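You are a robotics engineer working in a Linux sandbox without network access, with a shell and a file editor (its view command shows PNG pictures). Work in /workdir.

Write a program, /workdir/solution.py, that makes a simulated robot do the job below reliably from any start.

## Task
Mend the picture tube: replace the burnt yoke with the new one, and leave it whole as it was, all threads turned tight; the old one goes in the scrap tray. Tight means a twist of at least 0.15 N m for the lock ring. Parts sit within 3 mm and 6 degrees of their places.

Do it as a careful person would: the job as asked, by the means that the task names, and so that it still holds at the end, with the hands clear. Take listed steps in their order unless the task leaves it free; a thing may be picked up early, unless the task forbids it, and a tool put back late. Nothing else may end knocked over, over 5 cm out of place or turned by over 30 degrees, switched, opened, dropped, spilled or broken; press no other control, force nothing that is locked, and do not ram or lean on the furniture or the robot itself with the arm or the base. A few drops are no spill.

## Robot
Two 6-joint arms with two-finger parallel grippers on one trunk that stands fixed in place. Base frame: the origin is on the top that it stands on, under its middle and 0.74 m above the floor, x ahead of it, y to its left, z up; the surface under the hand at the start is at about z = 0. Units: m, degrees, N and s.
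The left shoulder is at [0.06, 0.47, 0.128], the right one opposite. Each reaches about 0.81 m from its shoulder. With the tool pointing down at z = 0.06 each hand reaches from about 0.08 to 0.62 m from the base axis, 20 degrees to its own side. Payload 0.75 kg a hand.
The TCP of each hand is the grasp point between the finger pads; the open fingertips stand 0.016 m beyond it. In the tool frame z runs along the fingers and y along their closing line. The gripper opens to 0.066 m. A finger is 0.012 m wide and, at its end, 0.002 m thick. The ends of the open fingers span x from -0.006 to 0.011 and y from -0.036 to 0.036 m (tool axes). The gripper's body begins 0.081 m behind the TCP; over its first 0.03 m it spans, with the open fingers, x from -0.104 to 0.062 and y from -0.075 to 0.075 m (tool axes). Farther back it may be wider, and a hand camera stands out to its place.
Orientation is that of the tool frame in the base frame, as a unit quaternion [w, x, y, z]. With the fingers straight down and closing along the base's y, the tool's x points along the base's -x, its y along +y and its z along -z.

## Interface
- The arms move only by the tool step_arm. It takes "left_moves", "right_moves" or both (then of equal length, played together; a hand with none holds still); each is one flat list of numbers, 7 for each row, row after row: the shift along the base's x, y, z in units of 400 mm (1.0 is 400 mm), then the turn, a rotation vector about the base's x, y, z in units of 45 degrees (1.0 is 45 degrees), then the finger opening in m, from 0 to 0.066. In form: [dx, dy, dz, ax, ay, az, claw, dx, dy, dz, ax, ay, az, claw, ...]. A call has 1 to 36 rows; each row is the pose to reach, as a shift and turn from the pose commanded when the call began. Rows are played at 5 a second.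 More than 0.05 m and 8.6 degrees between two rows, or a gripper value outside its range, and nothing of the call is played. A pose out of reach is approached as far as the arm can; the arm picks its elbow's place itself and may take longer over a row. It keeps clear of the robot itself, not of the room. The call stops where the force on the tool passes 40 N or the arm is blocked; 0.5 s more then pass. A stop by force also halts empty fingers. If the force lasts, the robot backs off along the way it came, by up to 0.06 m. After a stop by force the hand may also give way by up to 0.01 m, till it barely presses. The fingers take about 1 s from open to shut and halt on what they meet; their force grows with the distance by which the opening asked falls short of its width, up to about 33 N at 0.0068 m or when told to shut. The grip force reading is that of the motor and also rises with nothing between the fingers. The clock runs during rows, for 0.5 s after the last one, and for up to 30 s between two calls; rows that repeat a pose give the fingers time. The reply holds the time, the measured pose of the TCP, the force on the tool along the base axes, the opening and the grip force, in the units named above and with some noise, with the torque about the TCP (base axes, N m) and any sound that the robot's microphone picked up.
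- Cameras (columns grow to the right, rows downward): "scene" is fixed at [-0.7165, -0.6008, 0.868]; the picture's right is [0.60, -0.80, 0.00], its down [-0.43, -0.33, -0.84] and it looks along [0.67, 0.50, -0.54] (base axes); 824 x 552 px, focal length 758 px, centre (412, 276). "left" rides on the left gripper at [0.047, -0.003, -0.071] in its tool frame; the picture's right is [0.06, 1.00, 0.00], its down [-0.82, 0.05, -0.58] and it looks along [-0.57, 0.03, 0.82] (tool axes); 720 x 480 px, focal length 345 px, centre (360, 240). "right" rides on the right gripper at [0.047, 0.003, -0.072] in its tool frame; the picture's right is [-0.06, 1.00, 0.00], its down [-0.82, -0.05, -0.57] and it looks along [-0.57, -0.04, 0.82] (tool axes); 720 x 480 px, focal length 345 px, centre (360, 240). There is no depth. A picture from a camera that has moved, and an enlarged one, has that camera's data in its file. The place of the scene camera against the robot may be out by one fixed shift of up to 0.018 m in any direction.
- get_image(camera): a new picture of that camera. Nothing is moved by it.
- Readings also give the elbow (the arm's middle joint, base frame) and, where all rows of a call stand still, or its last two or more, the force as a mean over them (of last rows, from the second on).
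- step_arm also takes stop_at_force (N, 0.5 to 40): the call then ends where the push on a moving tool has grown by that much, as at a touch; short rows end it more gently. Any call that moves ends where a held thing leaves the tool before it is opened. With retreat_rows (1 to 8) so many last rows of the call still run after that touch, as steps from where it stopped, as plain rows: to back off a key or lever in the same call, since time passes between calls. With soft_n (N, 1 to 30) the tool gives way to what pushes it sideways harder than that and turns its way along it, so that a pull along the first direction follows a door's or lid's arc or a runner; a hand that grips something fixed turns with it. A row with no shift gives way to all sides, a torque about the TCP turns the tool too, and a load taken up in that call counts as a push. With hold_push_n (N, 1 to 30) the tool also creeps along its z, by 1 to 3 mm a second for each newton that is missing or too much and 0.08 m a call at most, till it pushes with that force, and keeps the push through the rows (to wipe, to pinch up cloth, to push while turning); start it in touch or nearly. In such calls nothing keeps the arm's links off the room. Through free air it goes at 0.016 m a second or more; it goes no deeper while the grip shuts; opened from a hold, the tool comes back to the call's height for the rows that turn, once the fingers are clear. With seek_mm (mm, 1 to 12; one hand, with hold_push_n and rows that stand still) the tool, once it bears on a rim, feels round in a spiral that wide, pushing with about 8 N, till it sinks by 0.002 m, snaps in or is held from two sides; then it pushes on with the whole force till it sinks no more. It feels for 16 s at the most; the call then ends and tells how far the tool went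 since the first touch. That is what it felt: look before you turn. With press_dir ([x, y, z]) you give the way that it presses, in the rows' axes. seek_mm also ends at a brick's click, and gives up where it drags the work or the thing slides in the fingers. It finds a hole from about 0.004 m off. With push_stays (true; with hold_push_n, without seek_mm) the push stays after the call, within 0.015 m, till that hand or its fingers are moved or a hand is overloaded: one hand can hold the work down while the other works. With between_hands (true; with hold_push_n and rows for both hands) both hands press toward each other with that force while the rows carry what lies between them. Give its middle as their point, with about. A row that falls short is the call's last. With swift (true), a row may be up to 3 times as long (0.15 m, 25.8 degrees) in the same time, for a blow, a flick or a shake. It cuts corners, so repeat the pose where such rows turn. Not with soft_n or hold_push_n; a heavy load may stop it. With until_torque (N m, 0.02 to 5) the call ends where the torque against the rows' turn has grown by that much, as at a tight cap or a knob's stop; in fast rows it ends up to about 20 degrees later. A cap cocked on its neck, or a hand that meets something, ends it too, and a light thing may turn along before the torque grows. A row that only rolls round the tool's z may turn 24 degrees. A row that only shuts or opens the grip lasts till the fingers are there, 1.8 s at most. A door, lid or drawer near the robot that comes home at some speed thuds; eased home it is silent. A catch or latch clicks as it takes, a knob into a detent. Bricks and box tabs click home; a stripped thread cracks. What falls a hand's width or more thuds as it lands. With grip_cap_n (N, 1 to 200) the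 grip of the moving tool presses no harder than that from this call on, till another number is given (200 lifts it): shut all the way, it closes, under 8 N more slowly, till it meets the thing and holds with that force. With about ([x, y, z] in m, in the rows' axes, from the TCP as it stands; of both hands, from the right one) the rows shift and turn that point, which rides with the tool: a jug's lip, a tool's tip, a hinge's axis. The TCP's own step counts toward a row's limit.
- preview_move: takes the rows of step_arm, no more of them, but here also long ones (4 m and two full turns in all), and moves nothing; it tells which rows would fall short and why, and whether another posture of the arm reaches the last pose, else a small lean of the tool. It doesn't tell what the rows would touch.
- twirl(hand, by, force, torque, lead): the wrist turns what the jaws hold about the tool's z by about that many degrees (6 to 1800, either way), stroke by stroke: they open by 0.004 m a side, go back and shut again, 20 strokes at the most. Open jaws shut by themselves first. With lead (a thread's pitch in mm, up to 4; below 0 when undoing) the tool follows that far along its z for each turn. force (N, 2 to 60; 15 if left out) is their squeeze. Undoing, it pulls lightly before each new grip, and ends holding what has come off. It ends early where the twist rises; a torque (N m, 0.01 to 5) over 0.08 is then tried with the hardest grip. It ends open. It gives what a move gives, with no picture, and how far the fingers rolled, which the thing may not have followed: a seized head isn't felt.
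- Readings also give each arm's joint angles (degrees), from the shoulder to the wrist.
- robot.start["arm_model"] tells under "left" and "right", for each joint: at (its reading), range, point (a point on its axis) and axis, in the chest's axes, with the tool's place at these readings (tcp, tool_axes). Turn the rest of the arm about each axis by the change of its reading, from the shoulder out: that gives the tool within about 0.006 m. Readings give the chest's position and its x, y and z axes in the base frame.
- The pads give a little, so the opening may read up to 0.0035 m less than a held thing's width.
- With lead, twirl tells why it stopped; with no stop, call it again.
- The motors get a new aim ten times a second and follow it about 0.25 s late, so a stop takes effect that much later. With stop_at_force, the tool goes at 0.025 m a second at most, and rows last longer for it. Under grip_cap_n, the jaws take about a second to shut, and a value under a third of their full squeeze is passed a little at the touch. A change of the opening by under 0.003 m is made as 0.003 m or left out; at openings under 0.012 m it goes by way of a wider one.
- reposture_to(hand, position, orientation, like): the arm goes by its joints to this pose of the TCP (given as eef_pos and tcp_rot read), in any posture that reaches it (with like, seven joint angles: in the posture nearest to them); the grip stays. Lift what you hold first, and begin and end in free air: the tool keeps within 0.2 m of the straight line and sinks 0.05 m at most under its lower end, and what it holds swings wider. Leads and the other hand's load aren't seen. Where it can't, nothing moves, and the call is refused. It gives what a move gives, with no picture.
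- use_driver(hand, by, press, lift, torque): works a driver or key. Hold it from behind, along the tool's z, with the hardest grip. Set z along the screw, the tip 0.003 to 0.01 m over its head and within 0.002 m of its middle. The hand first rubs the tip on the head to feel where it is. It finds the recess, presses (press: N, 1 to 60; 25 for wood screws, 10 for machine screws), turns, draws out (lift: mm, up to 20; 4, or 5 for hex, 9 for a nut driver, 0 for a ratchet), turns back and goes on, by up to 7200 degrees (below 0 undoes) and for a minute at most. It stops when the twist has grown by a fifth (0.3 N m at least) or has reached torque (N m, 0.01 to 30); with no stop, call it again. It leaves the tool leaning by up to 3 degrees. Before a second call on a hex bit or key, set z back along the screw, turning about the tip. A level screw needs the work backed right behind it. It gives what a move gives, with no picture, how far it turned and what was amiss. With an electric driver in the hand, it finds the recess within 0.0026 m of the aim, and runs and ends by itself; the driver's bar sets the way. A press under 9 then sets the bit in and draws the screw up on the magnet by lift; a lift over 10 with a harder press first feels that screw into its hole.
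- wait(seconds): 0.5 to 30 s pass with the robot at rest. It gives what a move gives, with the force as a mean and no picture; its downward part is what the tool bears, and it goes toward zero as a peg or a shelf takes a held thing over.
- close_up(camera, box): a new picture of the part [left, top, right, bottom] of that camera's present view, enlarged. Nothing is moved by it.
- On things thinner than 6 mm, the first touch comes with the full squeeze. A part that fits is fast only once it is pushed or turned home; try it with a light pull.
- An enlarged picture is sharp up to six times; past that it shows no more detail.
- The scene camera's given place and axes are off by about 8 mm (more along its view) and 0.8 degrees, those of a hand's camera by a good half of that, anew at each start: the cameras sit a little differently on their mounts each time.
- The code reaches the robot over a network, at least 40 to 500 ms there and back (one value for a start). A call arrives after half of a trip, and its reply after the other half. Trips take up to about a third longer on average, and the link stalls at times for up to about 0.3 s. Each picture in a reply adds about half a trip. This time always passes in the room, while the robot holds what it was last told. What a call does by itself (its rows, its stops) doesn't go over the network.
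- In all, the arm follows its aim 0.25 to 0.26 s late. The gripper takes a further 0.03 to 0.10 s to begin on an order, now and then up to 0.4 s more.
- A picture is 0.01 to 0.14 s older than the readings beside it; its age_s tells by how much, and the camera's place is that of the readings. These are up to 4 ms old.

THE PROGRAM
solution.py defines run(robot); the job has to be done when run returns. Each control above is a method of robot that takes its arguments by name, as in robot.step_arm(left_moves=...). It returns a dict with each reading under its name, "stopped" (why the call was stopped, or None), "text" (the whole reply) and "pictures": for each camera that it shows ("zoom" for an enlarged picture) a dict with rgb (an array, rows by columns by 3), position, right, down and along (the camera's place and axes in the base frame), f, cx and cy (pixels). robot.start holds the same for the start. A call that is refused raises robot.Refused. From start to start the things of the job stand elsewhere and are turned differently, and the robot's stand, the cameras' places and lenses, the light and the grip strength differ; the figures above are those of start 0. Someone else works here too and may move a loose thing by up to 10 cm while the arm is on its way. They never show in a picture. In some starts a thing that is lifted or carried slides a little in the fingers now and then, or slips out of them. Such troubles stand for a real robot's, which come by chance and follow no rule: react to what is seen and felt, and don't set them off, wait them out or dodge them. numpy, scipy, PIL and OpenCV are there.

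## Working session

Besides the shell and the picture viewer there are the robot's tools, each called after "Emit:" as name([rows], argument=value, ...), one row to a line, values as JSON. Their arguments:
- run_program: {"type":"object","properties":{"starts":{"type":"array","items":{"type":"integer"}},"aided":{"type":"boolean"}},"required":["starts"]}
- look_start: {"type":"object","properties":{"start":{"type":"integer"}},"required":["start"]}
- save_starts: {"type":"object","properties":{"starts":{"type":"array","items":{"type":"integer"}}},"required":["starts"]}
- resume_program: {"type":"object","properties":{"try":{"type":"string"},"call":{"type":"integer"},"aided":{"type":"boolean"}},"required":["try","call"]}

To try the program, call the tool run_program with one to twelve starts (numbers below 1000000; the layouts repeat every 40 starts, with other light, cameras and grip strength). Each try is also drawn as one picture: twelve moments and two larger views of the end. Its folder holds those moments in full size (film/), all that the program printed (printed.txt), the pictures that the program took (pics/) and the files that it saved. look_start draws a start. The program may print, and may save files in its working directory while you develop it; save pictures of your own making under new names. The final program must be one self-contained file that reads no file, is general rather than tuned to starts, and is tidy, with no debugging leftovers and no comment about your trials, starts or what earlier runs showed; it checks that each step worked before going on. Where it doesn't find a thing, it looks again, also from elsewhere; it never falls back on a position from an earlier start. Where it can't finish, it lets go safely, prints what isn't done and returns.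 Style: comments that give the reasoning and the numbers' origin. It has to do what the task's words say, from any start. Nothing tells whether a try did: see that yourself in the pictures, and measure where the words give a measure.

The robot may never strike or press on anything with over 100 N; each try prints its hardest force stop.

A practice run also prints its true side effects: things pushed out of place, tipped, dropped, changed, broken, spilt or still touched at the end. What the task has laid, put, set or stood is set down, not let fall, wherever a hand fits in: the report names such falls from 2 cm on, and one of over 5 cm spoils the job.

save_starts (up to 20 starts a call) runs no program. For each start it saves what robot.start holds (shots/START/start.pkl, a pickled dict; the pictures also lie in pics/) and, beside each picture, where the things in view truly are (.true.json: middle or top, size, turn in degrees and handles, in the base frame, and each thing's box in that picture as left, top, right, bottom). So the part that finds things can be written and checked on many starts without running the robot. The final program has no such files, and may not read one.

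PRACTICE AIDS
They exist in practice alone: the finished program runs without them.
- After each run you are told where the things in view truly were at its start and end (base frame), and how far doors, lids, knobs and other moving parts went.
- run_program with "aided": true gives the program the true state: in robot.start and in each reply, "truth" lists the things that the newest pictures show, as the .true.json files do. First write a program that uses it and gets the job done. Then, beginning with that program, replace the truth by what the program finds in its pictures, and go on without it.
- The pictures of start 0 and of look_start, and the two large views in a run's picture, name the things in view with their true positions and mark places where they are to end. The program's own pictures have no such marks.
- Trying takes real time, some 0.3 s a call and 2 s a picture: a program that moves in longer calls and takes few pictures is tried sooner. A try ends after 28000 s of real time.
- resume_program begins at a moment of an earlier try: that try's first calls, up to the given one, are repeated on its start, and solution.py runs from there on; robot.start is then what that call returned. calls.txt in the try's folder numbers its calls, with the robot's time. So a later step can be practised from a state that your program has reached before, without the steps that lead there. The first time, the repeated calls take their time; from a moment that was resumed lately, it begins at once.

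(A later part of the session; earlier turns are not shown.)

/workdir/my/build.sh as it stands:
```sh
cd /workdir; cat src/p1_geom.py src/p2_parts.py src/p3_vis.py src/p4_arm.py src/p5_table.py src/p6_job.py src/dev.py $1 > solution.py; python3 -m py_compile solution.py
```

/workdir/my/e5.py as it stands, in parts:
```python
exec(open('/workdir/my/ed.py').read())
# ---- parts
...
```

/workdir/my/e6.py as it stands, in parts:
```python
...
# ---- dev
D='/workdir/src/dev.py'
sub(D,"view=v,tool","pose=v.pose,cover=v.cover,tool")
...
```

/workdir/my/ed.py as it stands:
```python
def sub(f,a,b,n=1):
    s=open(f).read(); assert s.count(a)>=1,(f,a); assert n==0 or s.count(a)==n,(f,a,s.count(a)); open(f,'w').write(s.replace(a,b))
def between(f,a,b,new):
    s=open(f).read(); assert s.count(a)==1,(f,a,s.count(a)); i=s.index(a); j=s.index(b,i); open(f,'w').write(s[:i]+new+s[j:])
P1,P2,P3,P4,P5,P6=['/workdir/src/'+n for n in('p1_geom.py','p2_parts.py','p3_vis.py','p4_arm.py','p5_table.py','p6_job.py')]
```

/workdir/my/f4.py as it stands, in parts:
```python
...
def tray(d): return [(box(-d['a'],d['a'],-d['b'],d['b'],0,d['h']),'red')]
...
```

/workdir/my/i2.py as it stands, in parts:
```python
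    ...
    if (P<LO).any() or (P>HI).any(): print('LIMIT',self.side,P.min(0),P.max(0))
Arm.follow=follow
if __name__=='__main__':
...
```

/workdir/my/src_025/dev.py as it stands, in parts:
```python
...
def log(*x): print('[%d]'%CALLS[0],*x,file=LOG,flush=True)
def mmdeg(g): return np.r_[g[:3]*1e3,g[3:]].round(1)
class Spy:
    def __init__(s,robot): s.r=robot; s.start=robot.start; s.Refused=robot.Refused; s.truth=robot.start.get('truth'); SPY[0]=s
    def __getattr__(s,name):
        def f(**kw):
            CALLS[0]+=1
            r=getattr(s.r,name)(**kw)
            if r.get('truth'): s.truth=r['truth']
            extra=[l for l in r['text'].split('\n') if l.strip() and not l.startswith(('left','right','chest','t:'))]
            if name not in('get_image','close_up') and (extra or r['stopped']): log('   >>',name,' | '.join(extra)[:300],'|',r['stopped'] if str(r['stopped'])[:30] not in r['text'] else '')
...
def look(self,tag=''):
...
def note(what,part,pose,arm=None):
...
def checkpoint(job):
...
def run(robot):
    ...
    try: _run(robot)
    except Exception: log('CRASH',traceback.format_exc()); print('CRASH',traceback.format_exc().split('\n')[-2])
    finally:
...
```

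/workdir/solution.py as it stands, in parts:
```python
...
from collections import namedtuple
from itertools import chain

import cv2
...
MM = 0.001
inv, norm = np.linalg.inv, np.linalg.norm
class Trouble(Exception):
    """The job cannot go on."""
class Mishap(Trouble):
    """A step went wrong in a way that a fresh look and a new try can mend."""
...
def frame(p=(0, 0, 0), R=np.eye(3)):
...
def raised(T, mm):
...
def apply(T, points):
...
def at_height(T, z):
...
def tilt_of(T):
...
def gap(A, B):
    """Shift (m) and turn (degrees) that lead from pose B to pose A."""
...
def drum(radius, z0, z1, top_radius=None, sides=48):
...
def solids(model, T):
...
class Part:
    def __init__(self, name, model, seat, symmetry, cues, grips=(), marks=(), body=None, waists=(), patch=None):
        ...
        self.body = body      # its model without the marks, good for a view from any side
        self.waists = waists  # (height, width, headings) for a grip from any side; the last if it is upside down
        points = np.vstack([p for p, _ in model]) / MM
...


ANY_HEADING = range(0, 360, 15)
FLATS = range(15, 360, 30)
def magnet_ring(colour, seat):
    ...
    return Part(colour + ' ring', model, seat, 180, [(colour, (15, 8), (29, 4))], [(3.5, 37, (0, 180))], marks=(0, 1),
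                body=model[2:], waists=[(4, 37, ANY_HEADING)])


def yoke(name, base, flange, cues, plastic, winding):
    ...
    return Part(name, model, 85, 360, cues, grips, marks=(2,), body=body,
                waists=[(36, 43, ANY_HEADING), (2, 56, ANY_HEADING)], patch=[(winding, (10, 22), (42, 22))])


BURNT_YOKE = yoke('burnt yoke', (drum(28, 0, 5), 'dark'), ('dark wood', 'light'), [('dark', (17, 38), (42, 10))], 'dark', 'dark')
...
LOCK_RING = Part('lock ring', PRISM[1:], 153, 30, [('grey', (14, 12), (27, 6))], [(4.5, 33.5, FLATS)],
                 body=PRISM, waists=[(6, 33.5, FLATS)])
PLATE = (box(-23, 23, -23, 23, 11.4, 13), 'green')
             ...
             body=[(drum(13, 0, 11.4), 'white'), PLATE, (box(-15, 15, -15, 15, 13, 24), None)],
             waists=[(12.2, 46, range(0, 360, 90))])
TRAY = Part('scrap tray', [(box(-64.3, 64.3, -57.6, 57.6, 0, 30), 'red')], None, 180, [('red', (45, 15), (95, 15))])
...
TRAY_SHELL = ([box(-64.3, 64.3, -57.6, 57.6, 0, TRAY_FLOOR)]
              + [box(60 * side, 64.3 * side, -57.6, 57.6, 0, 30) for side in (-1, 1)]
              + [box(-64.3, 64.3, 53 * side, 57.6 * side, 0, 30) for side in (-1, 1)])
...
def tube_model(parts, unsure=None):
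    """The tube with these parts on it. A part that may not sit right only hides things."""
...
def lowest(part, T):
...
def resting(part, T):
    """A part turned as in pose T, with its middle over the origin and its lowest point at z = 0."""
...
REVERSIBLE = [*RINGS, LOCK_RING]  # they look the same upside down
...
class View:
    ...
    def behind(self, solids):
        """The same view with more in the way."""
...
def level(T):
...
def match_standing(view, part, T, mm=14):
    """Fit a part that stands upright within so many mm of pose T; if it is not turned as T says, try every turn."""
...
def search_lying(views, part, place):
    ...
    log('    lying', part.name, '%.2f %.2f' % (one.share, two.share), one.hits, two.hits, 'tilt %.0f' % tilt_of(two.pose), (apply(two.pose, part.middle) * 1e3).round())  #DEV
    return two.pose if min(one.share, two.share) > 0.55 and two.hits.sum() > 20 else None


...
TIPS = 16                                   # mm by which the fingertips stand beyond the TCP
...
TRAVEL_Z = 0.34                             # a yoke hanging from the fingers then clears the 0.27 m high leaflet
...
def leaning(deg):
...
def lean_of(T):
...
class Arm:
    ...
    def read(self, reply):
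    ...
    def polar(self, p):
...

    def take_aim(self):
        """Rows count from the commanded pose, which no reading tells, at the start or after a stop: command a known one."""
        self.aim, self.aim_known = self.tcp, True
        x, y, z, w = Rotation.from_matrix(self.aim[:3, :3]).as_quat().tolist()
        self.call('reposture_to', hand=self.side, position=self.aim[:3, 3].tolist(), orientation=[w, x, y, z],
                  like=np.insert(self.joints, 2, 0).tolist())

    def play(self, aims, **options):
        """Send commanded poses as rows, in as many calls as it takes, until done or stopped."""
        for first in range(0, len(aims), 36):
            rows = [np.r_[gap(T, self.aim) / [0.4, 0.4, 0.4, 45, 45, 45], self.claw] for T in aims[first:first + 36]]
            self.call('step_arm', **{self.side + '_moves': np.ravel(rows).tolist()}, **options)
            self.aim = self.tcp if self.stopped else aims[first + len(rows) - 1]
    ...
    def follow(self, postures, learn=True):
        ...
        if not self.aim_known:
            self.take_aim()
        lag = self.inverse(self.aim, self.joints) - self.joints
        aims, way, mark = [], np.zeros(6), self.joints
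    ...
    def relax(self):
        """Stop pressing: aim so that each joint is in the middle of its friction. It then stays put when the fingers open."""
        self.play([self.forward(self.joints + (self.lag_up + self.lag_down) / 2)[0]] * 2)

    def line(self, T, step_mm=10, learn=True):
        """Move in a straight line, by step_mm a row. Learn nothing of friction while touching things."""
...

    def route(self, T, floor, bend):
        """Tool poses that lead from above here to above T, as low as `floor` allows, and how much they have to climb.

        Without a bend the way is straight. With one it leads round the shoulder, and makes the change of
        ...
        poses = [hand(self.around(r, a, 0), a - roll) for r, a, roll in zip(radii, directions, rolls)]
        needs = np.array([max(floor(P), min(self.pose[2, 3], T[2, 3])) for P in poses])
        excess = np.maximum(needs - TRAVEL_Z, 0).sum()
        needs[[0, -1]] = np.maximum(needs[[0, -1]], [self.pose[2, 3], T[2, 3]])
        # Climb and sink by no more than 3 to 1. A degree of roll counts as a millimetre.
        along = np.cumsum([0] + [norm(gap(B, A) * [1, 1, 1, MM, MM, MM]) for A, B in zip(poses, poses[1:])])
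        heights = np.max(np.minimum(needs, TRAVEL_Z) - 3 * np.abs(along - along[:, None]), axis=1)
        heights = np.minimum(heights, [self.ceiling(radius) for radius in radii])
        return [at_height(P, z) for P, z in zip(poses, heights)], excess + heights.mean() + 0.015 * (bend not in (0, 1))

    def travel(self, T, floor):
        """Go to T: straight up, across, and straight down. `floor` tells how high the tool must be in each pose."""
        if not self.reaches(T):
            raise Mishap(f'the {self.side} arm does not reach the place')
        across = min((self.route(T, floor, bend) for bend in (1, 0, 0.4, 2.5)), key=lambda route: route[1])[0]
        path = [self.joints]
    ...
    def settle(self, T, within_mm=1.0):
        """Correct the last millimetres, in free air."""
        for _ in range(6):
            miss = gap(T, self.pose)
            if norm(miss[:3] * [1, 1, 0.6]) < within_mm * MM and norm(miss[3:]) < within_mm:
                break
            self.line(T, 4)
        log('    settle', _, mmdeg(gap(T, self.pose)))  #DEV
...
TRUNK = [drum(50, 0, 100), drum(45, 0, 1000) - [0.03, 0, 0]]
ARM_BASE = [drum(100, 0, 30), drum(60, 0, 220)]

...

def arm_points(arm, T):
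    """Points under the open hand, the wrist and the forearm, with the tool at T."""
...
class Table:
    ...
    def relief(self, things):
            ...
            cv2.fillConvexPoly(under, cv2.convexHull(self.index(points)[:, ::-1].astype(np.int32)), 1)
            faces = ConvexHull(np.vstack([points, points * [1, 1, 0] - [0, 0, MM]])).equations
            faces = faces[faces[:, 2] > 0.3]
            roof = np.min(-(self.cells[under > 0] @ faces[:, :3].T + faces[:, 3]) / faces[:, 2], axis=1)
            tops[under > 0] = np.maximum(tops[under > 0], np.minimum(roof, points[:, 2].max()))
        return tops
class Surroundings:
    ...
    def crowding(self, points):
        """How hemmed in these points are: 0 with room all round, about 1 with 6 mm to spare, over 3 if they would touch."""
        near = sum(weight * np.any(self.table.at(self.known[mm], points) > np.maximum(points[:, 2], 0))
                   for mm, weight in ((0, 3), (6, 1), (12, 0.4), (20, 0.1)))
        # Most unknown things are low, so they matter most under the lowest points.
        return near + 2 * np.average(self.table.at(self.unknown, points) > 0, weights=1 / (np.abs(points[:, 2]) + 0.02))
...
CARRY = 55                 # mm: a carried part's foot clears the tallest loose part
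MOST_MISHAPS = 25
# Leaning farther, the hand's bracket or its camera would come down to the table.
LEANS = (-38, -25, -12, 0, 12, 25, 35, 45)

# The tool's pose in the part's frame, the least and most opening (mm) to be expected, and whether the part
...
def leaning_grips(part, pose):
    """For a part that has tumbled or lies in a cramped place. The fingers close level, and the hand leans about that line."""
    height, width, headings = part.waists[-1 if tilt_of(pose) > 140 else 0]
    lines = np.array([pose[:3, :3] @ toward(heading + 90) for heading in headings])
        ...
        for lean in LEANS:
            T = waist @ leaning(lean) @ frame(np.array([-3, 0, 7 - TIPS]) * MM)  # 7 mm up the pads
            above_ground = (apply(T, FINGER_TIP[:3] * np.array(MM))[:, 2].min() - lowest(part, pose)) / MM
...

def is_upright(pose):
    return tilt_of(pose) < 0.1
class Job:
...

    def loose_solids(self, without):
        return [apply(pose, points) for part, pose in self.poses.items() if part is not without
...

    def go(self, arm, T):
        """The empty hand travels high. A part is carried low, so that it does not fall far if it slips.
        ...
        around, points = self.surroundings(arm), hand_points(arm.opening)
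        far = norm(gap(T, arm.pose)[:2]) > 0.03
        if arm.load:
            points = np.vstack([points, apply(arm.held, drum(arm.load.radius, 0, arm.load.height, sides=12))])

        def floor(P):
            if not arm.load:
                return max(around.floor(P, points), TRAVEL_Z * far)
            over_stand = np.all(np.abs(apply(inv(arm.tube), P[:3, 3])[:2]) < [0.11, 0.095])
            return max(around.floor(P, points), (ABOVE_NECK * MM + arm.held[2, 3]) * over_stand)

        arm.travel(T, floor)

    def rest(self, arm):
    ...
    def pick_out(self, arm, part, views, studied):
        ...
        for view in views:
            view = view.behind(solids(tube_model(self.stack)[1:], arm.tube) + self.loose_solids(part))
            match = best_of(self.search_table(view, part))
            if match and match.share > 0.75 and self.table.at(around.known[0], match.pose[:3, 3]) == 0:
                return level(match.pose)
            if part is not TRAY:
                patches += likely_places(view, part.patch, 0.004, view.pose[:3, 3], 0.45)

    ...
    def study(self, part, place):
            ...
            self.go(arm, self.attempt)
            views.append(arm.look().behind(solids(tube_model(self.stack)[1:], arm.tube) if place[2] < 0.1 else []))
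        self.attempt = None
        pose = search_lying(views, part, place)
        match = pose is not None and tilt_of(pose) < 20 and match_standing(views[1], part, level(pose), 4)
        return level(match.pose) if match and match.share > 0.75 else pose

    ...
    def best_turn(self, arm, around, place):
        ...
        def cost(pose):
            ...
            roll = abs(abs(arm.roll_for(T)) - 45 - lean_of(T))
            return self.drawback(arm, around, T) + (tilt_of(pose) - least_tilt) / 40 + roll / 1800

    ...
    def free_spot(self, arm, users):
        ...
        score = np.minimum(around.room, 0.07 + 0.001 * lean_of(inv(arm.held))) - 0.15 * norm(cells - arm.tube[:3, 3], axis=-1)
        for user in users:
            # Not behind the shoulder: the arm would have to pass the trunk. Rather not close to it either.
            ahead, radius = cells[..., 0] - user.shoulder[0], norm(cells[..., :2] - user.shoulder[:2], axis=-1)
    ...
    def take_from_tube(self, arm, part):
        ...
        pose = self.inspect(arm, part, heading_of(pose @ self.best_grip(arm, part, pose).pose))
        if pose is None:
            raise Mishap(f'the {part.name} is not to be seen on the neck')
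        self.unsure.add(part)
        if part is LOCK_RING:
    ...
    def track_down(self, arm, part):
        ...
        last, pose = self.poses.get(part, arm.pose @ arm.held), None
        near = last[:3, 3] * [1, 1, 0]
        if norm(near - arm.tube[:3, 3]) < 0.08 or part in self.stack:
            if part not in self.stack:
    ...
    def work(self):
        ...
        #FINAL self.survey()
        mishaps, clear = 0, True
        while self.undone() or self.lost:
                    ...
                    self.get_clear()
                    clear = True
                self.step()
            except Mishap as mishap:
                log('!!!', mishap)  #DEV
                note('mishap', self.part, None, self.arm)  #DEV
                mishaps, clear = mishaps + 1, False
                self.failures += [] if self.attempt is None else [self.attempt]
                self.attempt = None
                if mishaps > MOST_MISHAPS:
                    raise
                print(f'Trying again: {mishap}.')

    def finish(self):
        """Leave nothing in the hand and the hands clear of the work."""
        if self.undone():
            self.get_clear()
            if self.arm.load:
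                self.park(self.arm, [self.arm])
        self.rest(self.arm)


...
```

```bash
cd /workdir && cat > my/e7.py <<'E'
exec(open('/workdir/my/ed.py').read())
# parts: off-centre grip
sub(P2,"self.waists = waists  # (height, width, headings) for a grip from any side; the last if it is upside down",
       "self.waists = waists  # (height, width, headings, mm off centre) for a grip from any side; the last if it is upside down")
sub(P2,"waists=[(4, 37, ANY_HEADING)]","waists=[(4, 37, ANY_HEADING, 0)]")
sub(P2,"waists=[(36, 43, ANY_HEADING), (2, 56, ANY_HEADING)]","waists=[(36, 43, ANY_HEADING, 0), (2, 56, ANY_HEADING, 0)]")
sub(P2,"waists=[(6, 33.5, FLATS)]","waists=[(6, 33.5, FLATS, 0)]")
sub(P2,"""             waists=[(12.2, 46, range(0, 360, 90))])""","""             # It has no rest between upside down and tilted by 46 degrees. Held near one edge, it can be tipped that far.
             waists=[(12.2, 46, range(0, 360, 90), 0), (12.2, 46, range(0, 360, 90), 15)])""")
# vision
sub(P3,"    return two.pose if min(one.share, two.share) > 0.55 and two.hits.sum() > 20 else None",
       "    both_fit = all(match.share > 0.7 and match.hits.sum() > 20 for match in (one, two))\n    return two.pose if both_fit and one.share + two.share > 1.55 else None")
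# arm
between(P4,"    def take_aim(self):","    def play(self",'''    def take_aim(self):
        """Rows count from the commanded pose, which no reading tells: command a known one.

        The robot changes that pose by itself at a stop, and wherever it holds the arm clear of its own body.
        """
        self.aim, self.aim_known = self.tcp, True
        x, y, z, w = Rotation.from_matrix(self.aim[:3, :3]).as_quat().tolist()
        with suppress(Mishap):  # refused close to the body; then the measured pose is the best guess
            self.call('reposture_to', hand=self.side, position=self.aim[:3, 3].tolist(), orientation=[w, x, y, z],
                      like=np.insert(self.joints, 2, 0).tolist())

''')
sub(P1,"from itertools import chain\n","from contextlib import suppress\nfrom itertools import chain\n")
sub(P4,'''stays put when the fingers open."""
''','''stays put when the fingers open."""
        if not self.aim_known:
            self.take_aim()
''')
sub(P4,'''    def route(self, T, floor, bend):
        """Tool poses that lead from above here to above T, as low as `floor` allows, and how much they have to climb.
''','''    def route(self, T, floor, lowest_z, bend):
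        """Tool poses that lead from above here to above T, as low as `floor` allows, and what speaks against them.
''')
between(P4,"        needs = np.array([max(floor(P), min(self.pose","    def travel(",'''        needs = np.array([max(floor(P), min(self.pose[2, 3], T[2, 3])) for P in poses])
        limits = np.minimum([self.ceiling(radius) for radius in radii], TRAVEL_Z)
        cost = np.clip(needs - limits, 0, 0.1).sum() + np.clip(needs, lowest_z, TRAVEL_Z).mean() + 0.015 * (bend not in (0, 1))
        needs = np.clip(needs, lowest_z, TRAVEL_Z)
        needs[[0, -1]] = np.maximum(needs[[0, -1]], [self.pose[2, 3], T[2, 3]])
        # Climb and sink by no more than 3 to 1. A degree of roll counts as a millimetre.
        along = np.cumsum([0] + [norm(gap(B, A) * [1, 1, 1, MM, MM, MM]) for A, B in zip(poses, poses[1:])])
        heights = np.minimum(np.max(needs - 3 * np.abs(along - along[:, None]), axis=1), limits)
        return [at_height(P, z) for P, z in zip(poses, heights)], cost

''')
sub(P4,"    def travel(self, T, floor):","    def travel(self, T, floor, lowest_z):")
sub(P4,"        across = min((self.route(T, floor, bend) for","        self.take_aim()\n        across = min((self.route(T, floor, lowest_z, bend) for")
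sub(P4,"""        for _ in range(6):
            miss = gap(T, self.pose)
""","""        for _ in range(6):
            if self.force[2] > 12:  # friction alone reads as up to 5 N
                raise Mishap(f'the {self.side} hand has met something')
            miss = gap(T, self.pose)
""")
# table
sub(P5,"ARM_BASE = [drum(100, 0, 30), drum(60, 0, 220)]","ARM_BASE = [drum(100, 0, 30), drum(80, 0, 220)]  # with the 20 mm by which the robot holds the hand off")
sub(P5,"""            faces = ConvexHull(np.vstack([points, points * [1, 1, 0] - [0, 0, MM]])).equations
""","""            faces = ConvexHull(np.vstack([points, points * [1, 1, 0] - [0, 0, MM]]), qhull_options='QJ').equations
""")
sub(P5,"""/ faces[:, 2], axis=1)
            tops[under > 0] = np.maximum(tops[under > 0], np.minimum(roof, points[:, 2].max()))""","""/ faces[:, 2], axis=1, initial=points[:, 2].max())
            tops[under > 0] = np.maximum(tops[under > 0], roof)""")
between(P5,'        """How hemmed in these points are',"        # Most unknown things",'''        """How hemmed in these points are: 0 with room all round, about 1 with 6 mm to spare, over 8 if they would touch."""
        inside = {mm: self.table.at(tops, points) > np.maximum(points[:, 2], 0) for mm, tops in self.known.items()}
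        near = sum(weight * inside[mm].any() for mm, weight in ((0, 8), (6, 1), (12, 0.4), (20, 0.1))) + 0.2 * inside[0].sum()
''')
sub(P5,'''def arm_points(arm, T):''','''def clears_table(T):
    """With the tool at T, are the corner of its body and its camera above the table?"""
    return apply(T, np.array([[-104, 0, -81], [80, 0, -55]]) * MM)[:, 2].min() > 0


def arm_points(arm, T):''')
# job
sub(P6,"""MOST_MISHAPS = 25
# Leaning farther, the hand's bracket or its camera would come down to the table.
LEANS = (-38, -25, -12, 0, 12, 25, 35, 45)
""","""MOST_STEPS = 55            # the job takes 13; a slip adds 2, and standing a tumbled part up again 2 to 6
LEANS = (-55, -42, -25, -12, 0, 12, 25, 35, 45, 58)
""")
sub(P6,"    height, width, headings = part.waists[-1","    height, width, headings, aside = part.waists[-1")
between(P6,"            T = waist @ leaning(lean) @ frame(","def is_upright",'''            T = waist @ frame([-np.sign(lean) * aside * MM, 0, 0]) @ leaning(lean) @ frame(np.array([-3, 0, 7 - TIPS]) * MM)  # 7 mm up the pads
            T = raised(T, max(0, 2.5 - (apply(T, FINGER_TIP[:3] * np.array(MM))[:, 2].min() - lowest(part, pose)) / MM))
            if clears_table(raised(T, -max(lowest(part, pose), 0) / MM * (pose[2, 3] < 0.06))):
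                # A tab or the terminal block may come between the fingers as well.
                yield Grip(inv(pose) @ T, width - 6, width + 14, False)


def stances(part, held):
    """The ways in which a part that is held so can be put down at the origin."""
    if lean_of(inv(held)) < 15:
        return [np.eye(4)]
    poses = [resting(part, leaning(lean) @ held) for lean in LEANS]
    return [pose for pose in poses if clears_table(pose @ inv(held))]


''')
sub(P6,"            if clears_table(raised(T, -max(lowest(part, pose), 0) / MM * (pose[2, 3] < 0.06))):","            if clears_table(raised(T, -lowest(part, pose) / MM)):")
between(P6,"    def loose_solids(self","    def go(self",'''    def known_solids(self, arm, without):
        """The robot's own body, the tube (its stand's plate comes last), and the things on the table."""
        things = TRUNK + [points + each.shoulder * [1, 1, 0] for each in self.arms for points in ARM_BASE]
        things += [apply(pose, points) for part, pose in self.poses.items() if part is not without
                   for points in (TRAY_SHELL if part is TRAY else solids(part.model, np.eye(4)))]
        return things if arm.tube is None else things + solids(tube_model(self.stack), arm.tube)[::-1]

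    def surroundings(self, arm, without=None):
        return Surroundings(self.table, self.known_solids(arm, without))

    def masked(self, arm, view, part):
        """A view without the known things that could be taken for this part. It may lie on the stand's plate or in the tray."""
        things = self.known_solids(arm, without=TRAY if part is BURNT_YOKE else part)[:-1]
        return view.behind(points for points in things if points[:, 2].max() < TALLEST)

''')
sub(P6,"""        far = norm(gap(T, arm.pose)[:2]) > 0.03
        if arm.load:
""","""        high = not arm.load and norm(gap(T, arm.pose)[:2]) > 0.03
        if arm.load:
""")
sub(P6,"                return max(around.floor(P, points), TRAVEL_Z * far)\n","                return around.floor(P, points)\n")
sub(P6,"        arm.travel(T, floor)\n","        arm.travel(T, floor, TRAVEL_Z if high else 0)\n")
sub(P6,"            view = view.behind(solids(tube_model(self.stack)[1:], arm.tube) + self.loose_solids(part))\n","            view = self.masked(arm, view, part)\n")
sub(P6,"""                return level(match.pose)
            if part is not TRAY:
""","""                # From afar, a part that leans on something looks upright too.
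                pose = None if part is TRAY else self.study(part, match.pose[:3, 3])
                return level(match.pose) if pose is None else pose
            if part is not TRAY:
""")
sub(P6,"            views.append(arm.look().behind(solids(tube_model(self.stack)[1:], arm.tube) if place[2] < 0.1 else []))\n",
       "            views.append(self.masked(arm, arm.look(), part) if place[2] < 0.1 else arm.look())\n")
sub(P6,"""        match = pose is not None and tilt_of(pose) < 20 and match_standing(views[1], part, level(pose), 4)
""","""        # A ring's outline tells its tilt only roughly.
        match = (pose is not None and tilt_of(pose) < (20 if part in REVERSIBLE else 7)
                 and match_standing(views[1], part, level(pose), 4))
""")
sub(P6,"(tilt_of(pose) - least_tilt) / 40","(tilt_of(pose) - least_tilt) / 20")
sub(P6,"""        for user in users:
            # Not behind""","""        # A part that slips over the funnel is flung on the way it was going, so there should be table beyond the place.
        outward = cells - arm.tube[:3, 3]
        outward /= norm(outward, axis=-1, keepdims=True) + MM
        score -= 0.015 * sum(self.table.at(self.table.votes, cells + metres * outward) <= 0 for metres in (0.08, 0.14, 0.2))
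        for user in users:
            # Not behind""")
sub(P6,"""            if pose is None:
                radius, direction = self.use(arm).polar(near)
""","""            if pose is None and self.table.at(self.surroundings(arm).known[0], near) < 0.02:
                pose = self.study(part, near)
            if pose is None:
                radius, direction = self.use(arm).polar(near)
""")
sub(P6,"        near = last[:3, 3] * [1, 1, 0]\n","        near = apply(last, part.middle) * [1, 1, 0]\n")
between(P6,"        mishaps, clear = 0, True","    def finish(self)",'''        clear = True
        for _ in range(MOST_STEPS):
            checkpoint(self)  #DEV
            try:
                if not clear:
                    self.get_clear()
                    clear = True
                self.step()
            except Mishap as mishap:
                log('!!!', mishap)  #DEV
                note('mishap', self.part, None, self.arm)  #DEV
                print(f'Trying again: {mishap}.')
                if self.attempt is not None:
                    self.failures.append(self.attempt)
                self.attempt, clear = None, False
            if clear and not self.lost and not self.undone():
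                return
        raise Trouble('too much has gone wrong')

''')
# dev watchdog
D='/workdir/src/dev.py'
sub(D,"            CALLS[0]+=1\n","            CALLS[0]+=1\n            if CALLS[0]>MAX_CALLS or time.time()-T0>MAX_S: raise Halt()\n")
sub(D,"class Spy:","T0=time.time(); MAX_CALLS=1300; MAX_S=9500\nclass Halt(BaseException): pass\nclass Spy:")
sub(D,"    except Exception: log('CRASH'","    except Halt: log('HALT'); print('HALT')\n    except Exception: log('CRASH'")
sub(D,"if l.strip() and not l.startswith(('left','right','chest','t:'))","if l.strip() and not l.startswith(('left','right','chest','t:','stops so far'))")
E
python3 my/e7.py && bash my/build.sh && python3 my/names.py solution.py; sed -i 's/^Arm.follow=follow/Arm.follow=follow; Arm.take_aim=lambda s:None/' my/i2.py; python3 my/i2.py runs/025_start{0,1,3,4,5,7,11,15,22} | cut -c1-230
```

```text
unused local straight way
unused local search_lying tilts
unused local travel at
unused local search_table room
unused local note name
unused globals ['_']
unused methods [] unused attrs {'__init__'}
025_start0 6.9s neck  c0.00 | lock  c0.02 | blue  c0.00 | green c0.00 | red r c0.09 | burnt c0.00 | new 1 0.00 | red 1 0.09 | gre 1 0.00 | blu 1 0.00 | loc 1 0.02 | nec 1 0.00 | bur 1 0.00 | tray 0.00
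025_start1 7.3s neck  c0.00 | lock  c0.03 | blue  c0.00 | green c0.00 | red r c0.08 | burnt c0.00 | new 1 0.26 | red 1 0.08 | gre 1 0.00 | blu 1 0.00 | loc 1 0.03 | nec 1 0.00 | bur 1 0.00 | tray 0.00
025_start4 7.4s neck  c0.08 | lock  c0.06 | blue  c0.02 | green c0.00 | red r c0.00 | burnt c0.08 | new 1 0.00 | red 1 0.00 | gre 1 0.00 | blu 1 0.02 | loc 1 0.06 | nec 1 0.08 | bur 1 0.09 | tray 0.00
025_start5 7.7s neck  c0.02 | lock  c0.06 | blue  c0.00 | green c0.00 | red r c0.05 | burnt c0.00 | new 1 0.00 | red 1 0.05 | gre 1 0.00 | blu 1 0.00 | loc 1 0.09 | nec 1 0.02 | bur 1 0.00 | tray 0.00
025_start7 7.2s neck  c0.11 | lock  c0.03 | blue  c0.00 | green c0.00 | red r c0.06 | burnt c0.05 | new 1 0.00 | red 1 0.06 | gre 1 0.00 | blu 1 0.02 | loc 1 0.03 | nec 1 0.13 | bur 1 0.12 | tray 0.00
025_start11 8.2s neck  c0.00 | lock  c0.05 | blue  c0.00 | green c0.00 | red r c0.08 | burnt c0.00 | new 1 0.00 | red 1 0.08 | gre 1 0.00 | blu 1 0.00 | loc 1 0.05 | nec 1 0.00 | bur 1 0.00 | tray 0.00
025_start15 7.5s neck  c0.00 | lock  c0.00 | blue  c0.00 | green c0.00 | red r c0.00 | burnt c0.00 | new 1 0.00 | red 1 0.00 | gre 1 0.00 | blu 1 0.00 | loc 1 0.00 | nec 1 0.00
025_start22 7.1s neck  c0.00 | lock  c0.00 | blue  c0.00 | green c0.00 | red r c0.00 | burnt c0.00 | new 1 0.03 | red 1 0.00 | gre 1 0.00 | blu 1 0.00 | loc 1 0.00 | nec 1 0.00
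```

```bash
cd /workdir; wc -l src/*.py solution.py; cat my/build.sh; ls runs | tail -20
```

```text
    54 src/dev.py
   113 src/p1_geom.py
   105 src/p2_parts.py
   297 src/p3_vis.py
   405 src/p4_arm.py
   115 src/p5_table.py
   801 src/p6_job.py
    51 src/x1.py
    22 src/x2.py
    54 src/x3.py
     6 src/x4.py
    25 src/x5.py
  1890 solution.py
  3938 total
cd /workdir; cat src/p1_geom.py src/p2_parts.py src/p3_vis.py src/p4_arm.py src/p5_table.py src/p6_job.py src/dev.py $1 > solution.py; python3 -m py_compile solution.py
024_start17
024_start2
024_start22
024_start27
024_start3
024_start36
024_start7
024_start9
025_start0
025_start1
025_start11
025_start15
025_start22
025_start3
025_start36
025_start4
025_start5
025_start6
025_start7
025_start8
```

```bash
cd /workdir; cat src/p1_geom.py src/p2_parts.py
```

```text
import copy
from collections import namedtuple
from contextlib import suppress
from itertools import chain

import cv2
import numpy as np
from scipy.optimize import least_squares
from scipy.spatial import ConvexHull
from scipy.spatial.transform import Rotation

MM = 0.001
inv, norm = np.linalg.inv, np.linalg.norm


class Trouble(Exception):
    """The job cannot go on."""


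class Mishap(Trouble):
    """A step went wrong in a way that a fresh look and a new try can mend."""


# ---------------------------------------------------------------- geometry

def turn(vector_deg):
    return Rotation.from_rotvec(vector_deg, degrees=True).as_matrix()


def turn_of(R):
    return Rotation.from_matrix(R).as_rotvec(degrees=True)


def frame(p=(0, 0, 0), R=np.eye(3)):
    T = np.eye(4)
    T[:3, :3], T[:3, 3] = R, p
    return T


def upright(p=(0, 0, 0), yaw=0):
    return frame(p, turn([0, 0, yaw]))


def raised(T, mm):
    return frame([0, 0, mm * MM]) @ T


def about(point, R):
    return frame(point - R @ point, R)


def apply(T, points):
    return np.asarray(points) @ T[:3, :3].T + T[:3, 3]


def at_height(T, z):
    return frame([T[0, 3], T[1, 3], z], T[:3, :3])


def toward(deg):
    return np.array([np.cos(np.radians(deg)), np.sin(np.radians(deg)), 0])


def yaw_of(T):
    return np.degrees(np.arctan2(T[1, 0] - T[0, 1], T[0, 0] + T[1, 1]))


def tilt_of(T):
    return np.degrees(np.arccos(np.clip(T[2, 2], -1, 1)))


def wrap(deg, period=360):
    return (deg + period / 2) % period - period / 2


def gap(A, B):
    """Shift (m) and turn (degrees) that lead from pose B to pose A."""
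    return np.r_[A[:3, 3] - B[:3, 3], turn_of(A[:3, :3] @ B[:3, :3].T)]


def straight(A, B, steps):
    """Poses that lead evenly from A to B, without A itself."""
    way = gap(B, A)
    return [frame(A[:3, 3] + share * way[:3], turn(share * way[3:]) @ A[:3, :3]) for share in np.arange(1, steps + 1) / steps]


def disc(radius, z, sides=48):
    a = np.arange(sides) * 2 * np.pi / sides
    return np.column_stack([radius * np.cos(a), radius * np.sin(a), np.full(sides, z)]) * MM


def drum(radius, z0, z1, top_radius=None, sides=48):
    return np.vstack([disc(radius, z0, sides), disc(top_radius or radius, z1, sides)])


def box(x0, x1, y0, y1, z0, z1):
    return np.array([[x, y, z] for x in (x0, x1) for y in (y0, y1) for z in (z0, z1)]) * MM


def screen_outline(a, b, power, z):
    """A superellipse, the shape of the tube's rim."""
    unit = disc(1, 0, 64)[:, :2] / MM
    unit /= np.sum(np.abs(unit) ** power, axis=1, keepdims=True) ** (1 / power)
    return np.column_stack([unit * [a, b], np.full(len(unit), z)]) * MM


def placed(model, T):
    return [(apply(T, points), tone) for points, tone in model]


def solids(model, T):
    return [apply(T, points) for points, _ in model]


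# ---------------------------------------------------------------- the things

# A model is a list of convex solids from the bottom up, each with the tone that sets it off from what is
# behind it (None: it only hides things). Sizes are in mm, measured in pictures. Every part has its foot
# at z = 0 and sits on the tube unturned, the tabs along x and the yellow terminals toward -y.

class Part:
    def __init__(self, name, model, seat, symmetry, cues, grips=(), marks=(), body=None, waists=(), patch=None):
        self.name, self.model, self.symmetry = name, model, symmetry
        self.seat = seat      # height of its foot on the tube
        self.cues = cues      # (tone, circle on the part, circle beside it), each circle as (radius, height)
        self.patch = patch or cues[:1]  # the cue that shows however it lies
        self.marks = marks    # the solids that tell how it is turned
        self.grips = grips    # (height of the fingertips, width there, headings of the hand), the best first
        self.body = body      # its model without the marks, good for a view from any side
        self.waists = waists  # (height, width, headings, mm off centre) for a grip from any side; the last if it is upside down
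        points = np.vstack([p for p, _ in model]) / MM
        self.height, self.radius = points[:, 2].max(), norm(points[:, :2], axis=1).max()
        self.middle = np.array([0, 0, self.height / 2 * MM])


ANY_HEADING = range(0, 360, 15)
FLATS = range(15, 360, 30)


def magnet_ring(colour, seat):
    model = [(box(17, 24.8, -3.6, 3.6, 2.4, 5.5), colour), (box(-24.8, -17, -3.6, 3.6, 2.4, 5.5), colour),
             (drum(18.9, 0, 8), colour)]
    return Part(colour + ' ring', model, seat, 180, [(colour, (15, 8), (29, 4))], [(3.5, 37, (0, 180))], marks=(0, 1),
                body=model[2:], waists=[(4, 37, ANY_HEADING, 0)])


def yoke(name, base, flange, cues, plastic, winding):
    # The terminal block's top is its only face that shows yellow from every side.
    model = [base, (box(-9.8, 9.8, -25.2, -20.4, 20, 34.9), None), (box(-9.8, 9.8, -25.2, -20.4, 34.9, 35), 'yellow'),
             (drum(21.5, 35.2, 38), flange[0]), (disc(15, 44), flange[1]), (disc(10.85, 44), 'black')]
    body = [(drum(28, 0, 4.5), plastic), (np.vstack([drum(27.6, 4.5, 9, 26), disc(20.6, 15)]), winding),
            (drum(20.6, 15, 35.2), winding), (drum(21.5, 35.2, 38), plastic), (drum(15, 38, 44), plastic)]
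    # By the flange, clear of the terminal block, or else by the collar, which leaves less room for error in height.
    grips = [(31, 43, [*range(60, 121, 15), *range(240, 301, 15)]), (40, 30, ANY_HEADING)]
    return Part(name, model, 85, 360, cues, grips, marks=(2,), body=body,
                waists=[(36, 43, ANY_HEADING, 0), (2, 56, ANY_HEADING, 0)], patch=[(winding, (10, 22), (42, 22))])


BURNT_YOKE = yoke('burnt yoke', (drum(28, 0, 5), 'dark'), ('dark wood', 'light'), [('dark', (17, 38), (42, 10))], 'dark', 'dark')
NEW_YOKE = yoke('new yoke', (drum(27.6, 5, 33, 16), 'copper'), ('light', 'bright'),
                [('copper', (24, 8), (38, 0)), ('black', (6, 44), (15, 44))], 'bright white', 'copper black')
RINGS = [magnet_ring('red', 129), magnet_ring('green', 137), magnet_ring('blue', 145)]
# The lock ring is pale and glossy: lighter than the table in one place and darker in the next.
PRISM = [(disc(11, 0, 12), 'bright dim'), (drum(17.5, 0, 12, sides=12), 'bright dim grey'), (disc(11, 12, 12), 'bright dim')]
LOCK_RING = Part('lock ring', PRISM[1:], 153, 30, [('grey', (14, 12), (27, 6))], [(4.5, 33.5, FLATS)],
                 body=PRISM, waists=[(6, 33.5, FLATS, 0)])
PLATE = (box(-23, 23, -23, 23, 11.4, 13), 'green')
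BOARD = Part('neck board', [(drum(13, 0, 11), None), PLATE, (box(-5.8, 5.8, -21.9, -16.3, 13, 16.2), 'yellow'),
                            (box(-13, 13, -11, 15, 23.9, 24), 'light')],
             174, 360, [('green', (20, 13), (37, 13)), ('green', (20, 13), (6, 24))], [(15.5, 27, (90, 270))], marks=(2,),
             body=[(drum(13, 0, 11.4), 'white'), PLATE, (box(-15, 15, -15, 15, 13, 24), None)],
             # It has no rest between upside down and tilted by 46 degrees. Held near one edge, it can be tipped that far.
             waists=[(12.2, 46, range(0, 360, 90), 0), (12.2, 46, range(0, 360, 90), 15)])
TRAY = Part('scrap tray', [(box(-64.3, 64.3, -57.6, 57.6, 0, 30), 'red')], None, 180, [('red', (45, 15), (95, 15))])
TRAY_FLOOR = 4
TRAY_SHELL = ([box(-64.3, 64.3, -57.6, 57.6, 0, TRAY_FLOOR)]
              + [box(60 * side, 64.3 * side, -57.6, 57.6, 0, 30) for side in (-1, 1)]
              + [box(-64.3, 64.3, 53 * side, 57.6 * side, 0, 30) for side in (-1, 1)])

STAND = ([(box(-100, 100, -85.2, 85.2, 0, 10), 'wood')]
         + [(apply(upright([75 * x * MM, 61 * y * MM, 0], 45 * x * y), box(-12, 12, -7, 7, 10, 40)), None)
            for x in (-1, 1) for y in (-1, 1)]
         + [(np.vstack([screen_outline(71.25, 56.2, 5.26, 42), disc(30, 85)]), 'dark')])
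NECK_TOP = 184


def neck_above(z):
    """The glass from this height up, with the pin base and its key."""
    return [(np.vstack([drum(10.4, z, 169.6), disc(8, 174)]), None),
            (np.vstack([drum(6.85, 174, 181.7), disc(4.5, NECK_TOP)]), 'black'),
            (box(-1.8, 1.8, -8.5, -6, 174, 180.6), 'white')]


def tube_model(parts, unsure=None):
    """The tube with these parts on it. A part that may not sit right only hides things."""
    model = STAND + [(points, None if part is unsure else tone)
                     for part in parts for points, tone in placed(part.model, raised(np.eye(4), part.seat))]
    return model if BOARD in parts else model + neck_above(max([85] + [p.seat + p.height for p in parts]))


def lowest(part, T):
    return np.vstack(solids(part.body, T))[:, 2].min()


def resting(part, T):
    """A part turned as in pose T, with its middle over the origin and its lowest point at z = 0."""
    return frame([*-apply(T, part.middle)[:2], -lowest(part, T)]) @ T


def turned_over(part, T):
    return T @ about(part.middle, turn([180, 0, 0]))


REVERSIBLE = [*RINGS, LOCK_RING]  # they look the same upside down
OLD_STACK = [BURNT_YOKE, *RINGS, LOCK_RING, BOARD]
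NEW_STACK = [NEW_YOKE, *RINGS, LOCK_RING, BOARD]
TUBE = Part('picture tube', tube_model(OLD_STACK), None, 360, [('dark', (45, 55), (135, 0)), ('wood', (84, 10), (135, 0))],
            marks=[k for k, (_, tone) in enumerate(tube_model(OLD_STACK)) if tone == 'yellow'])
```

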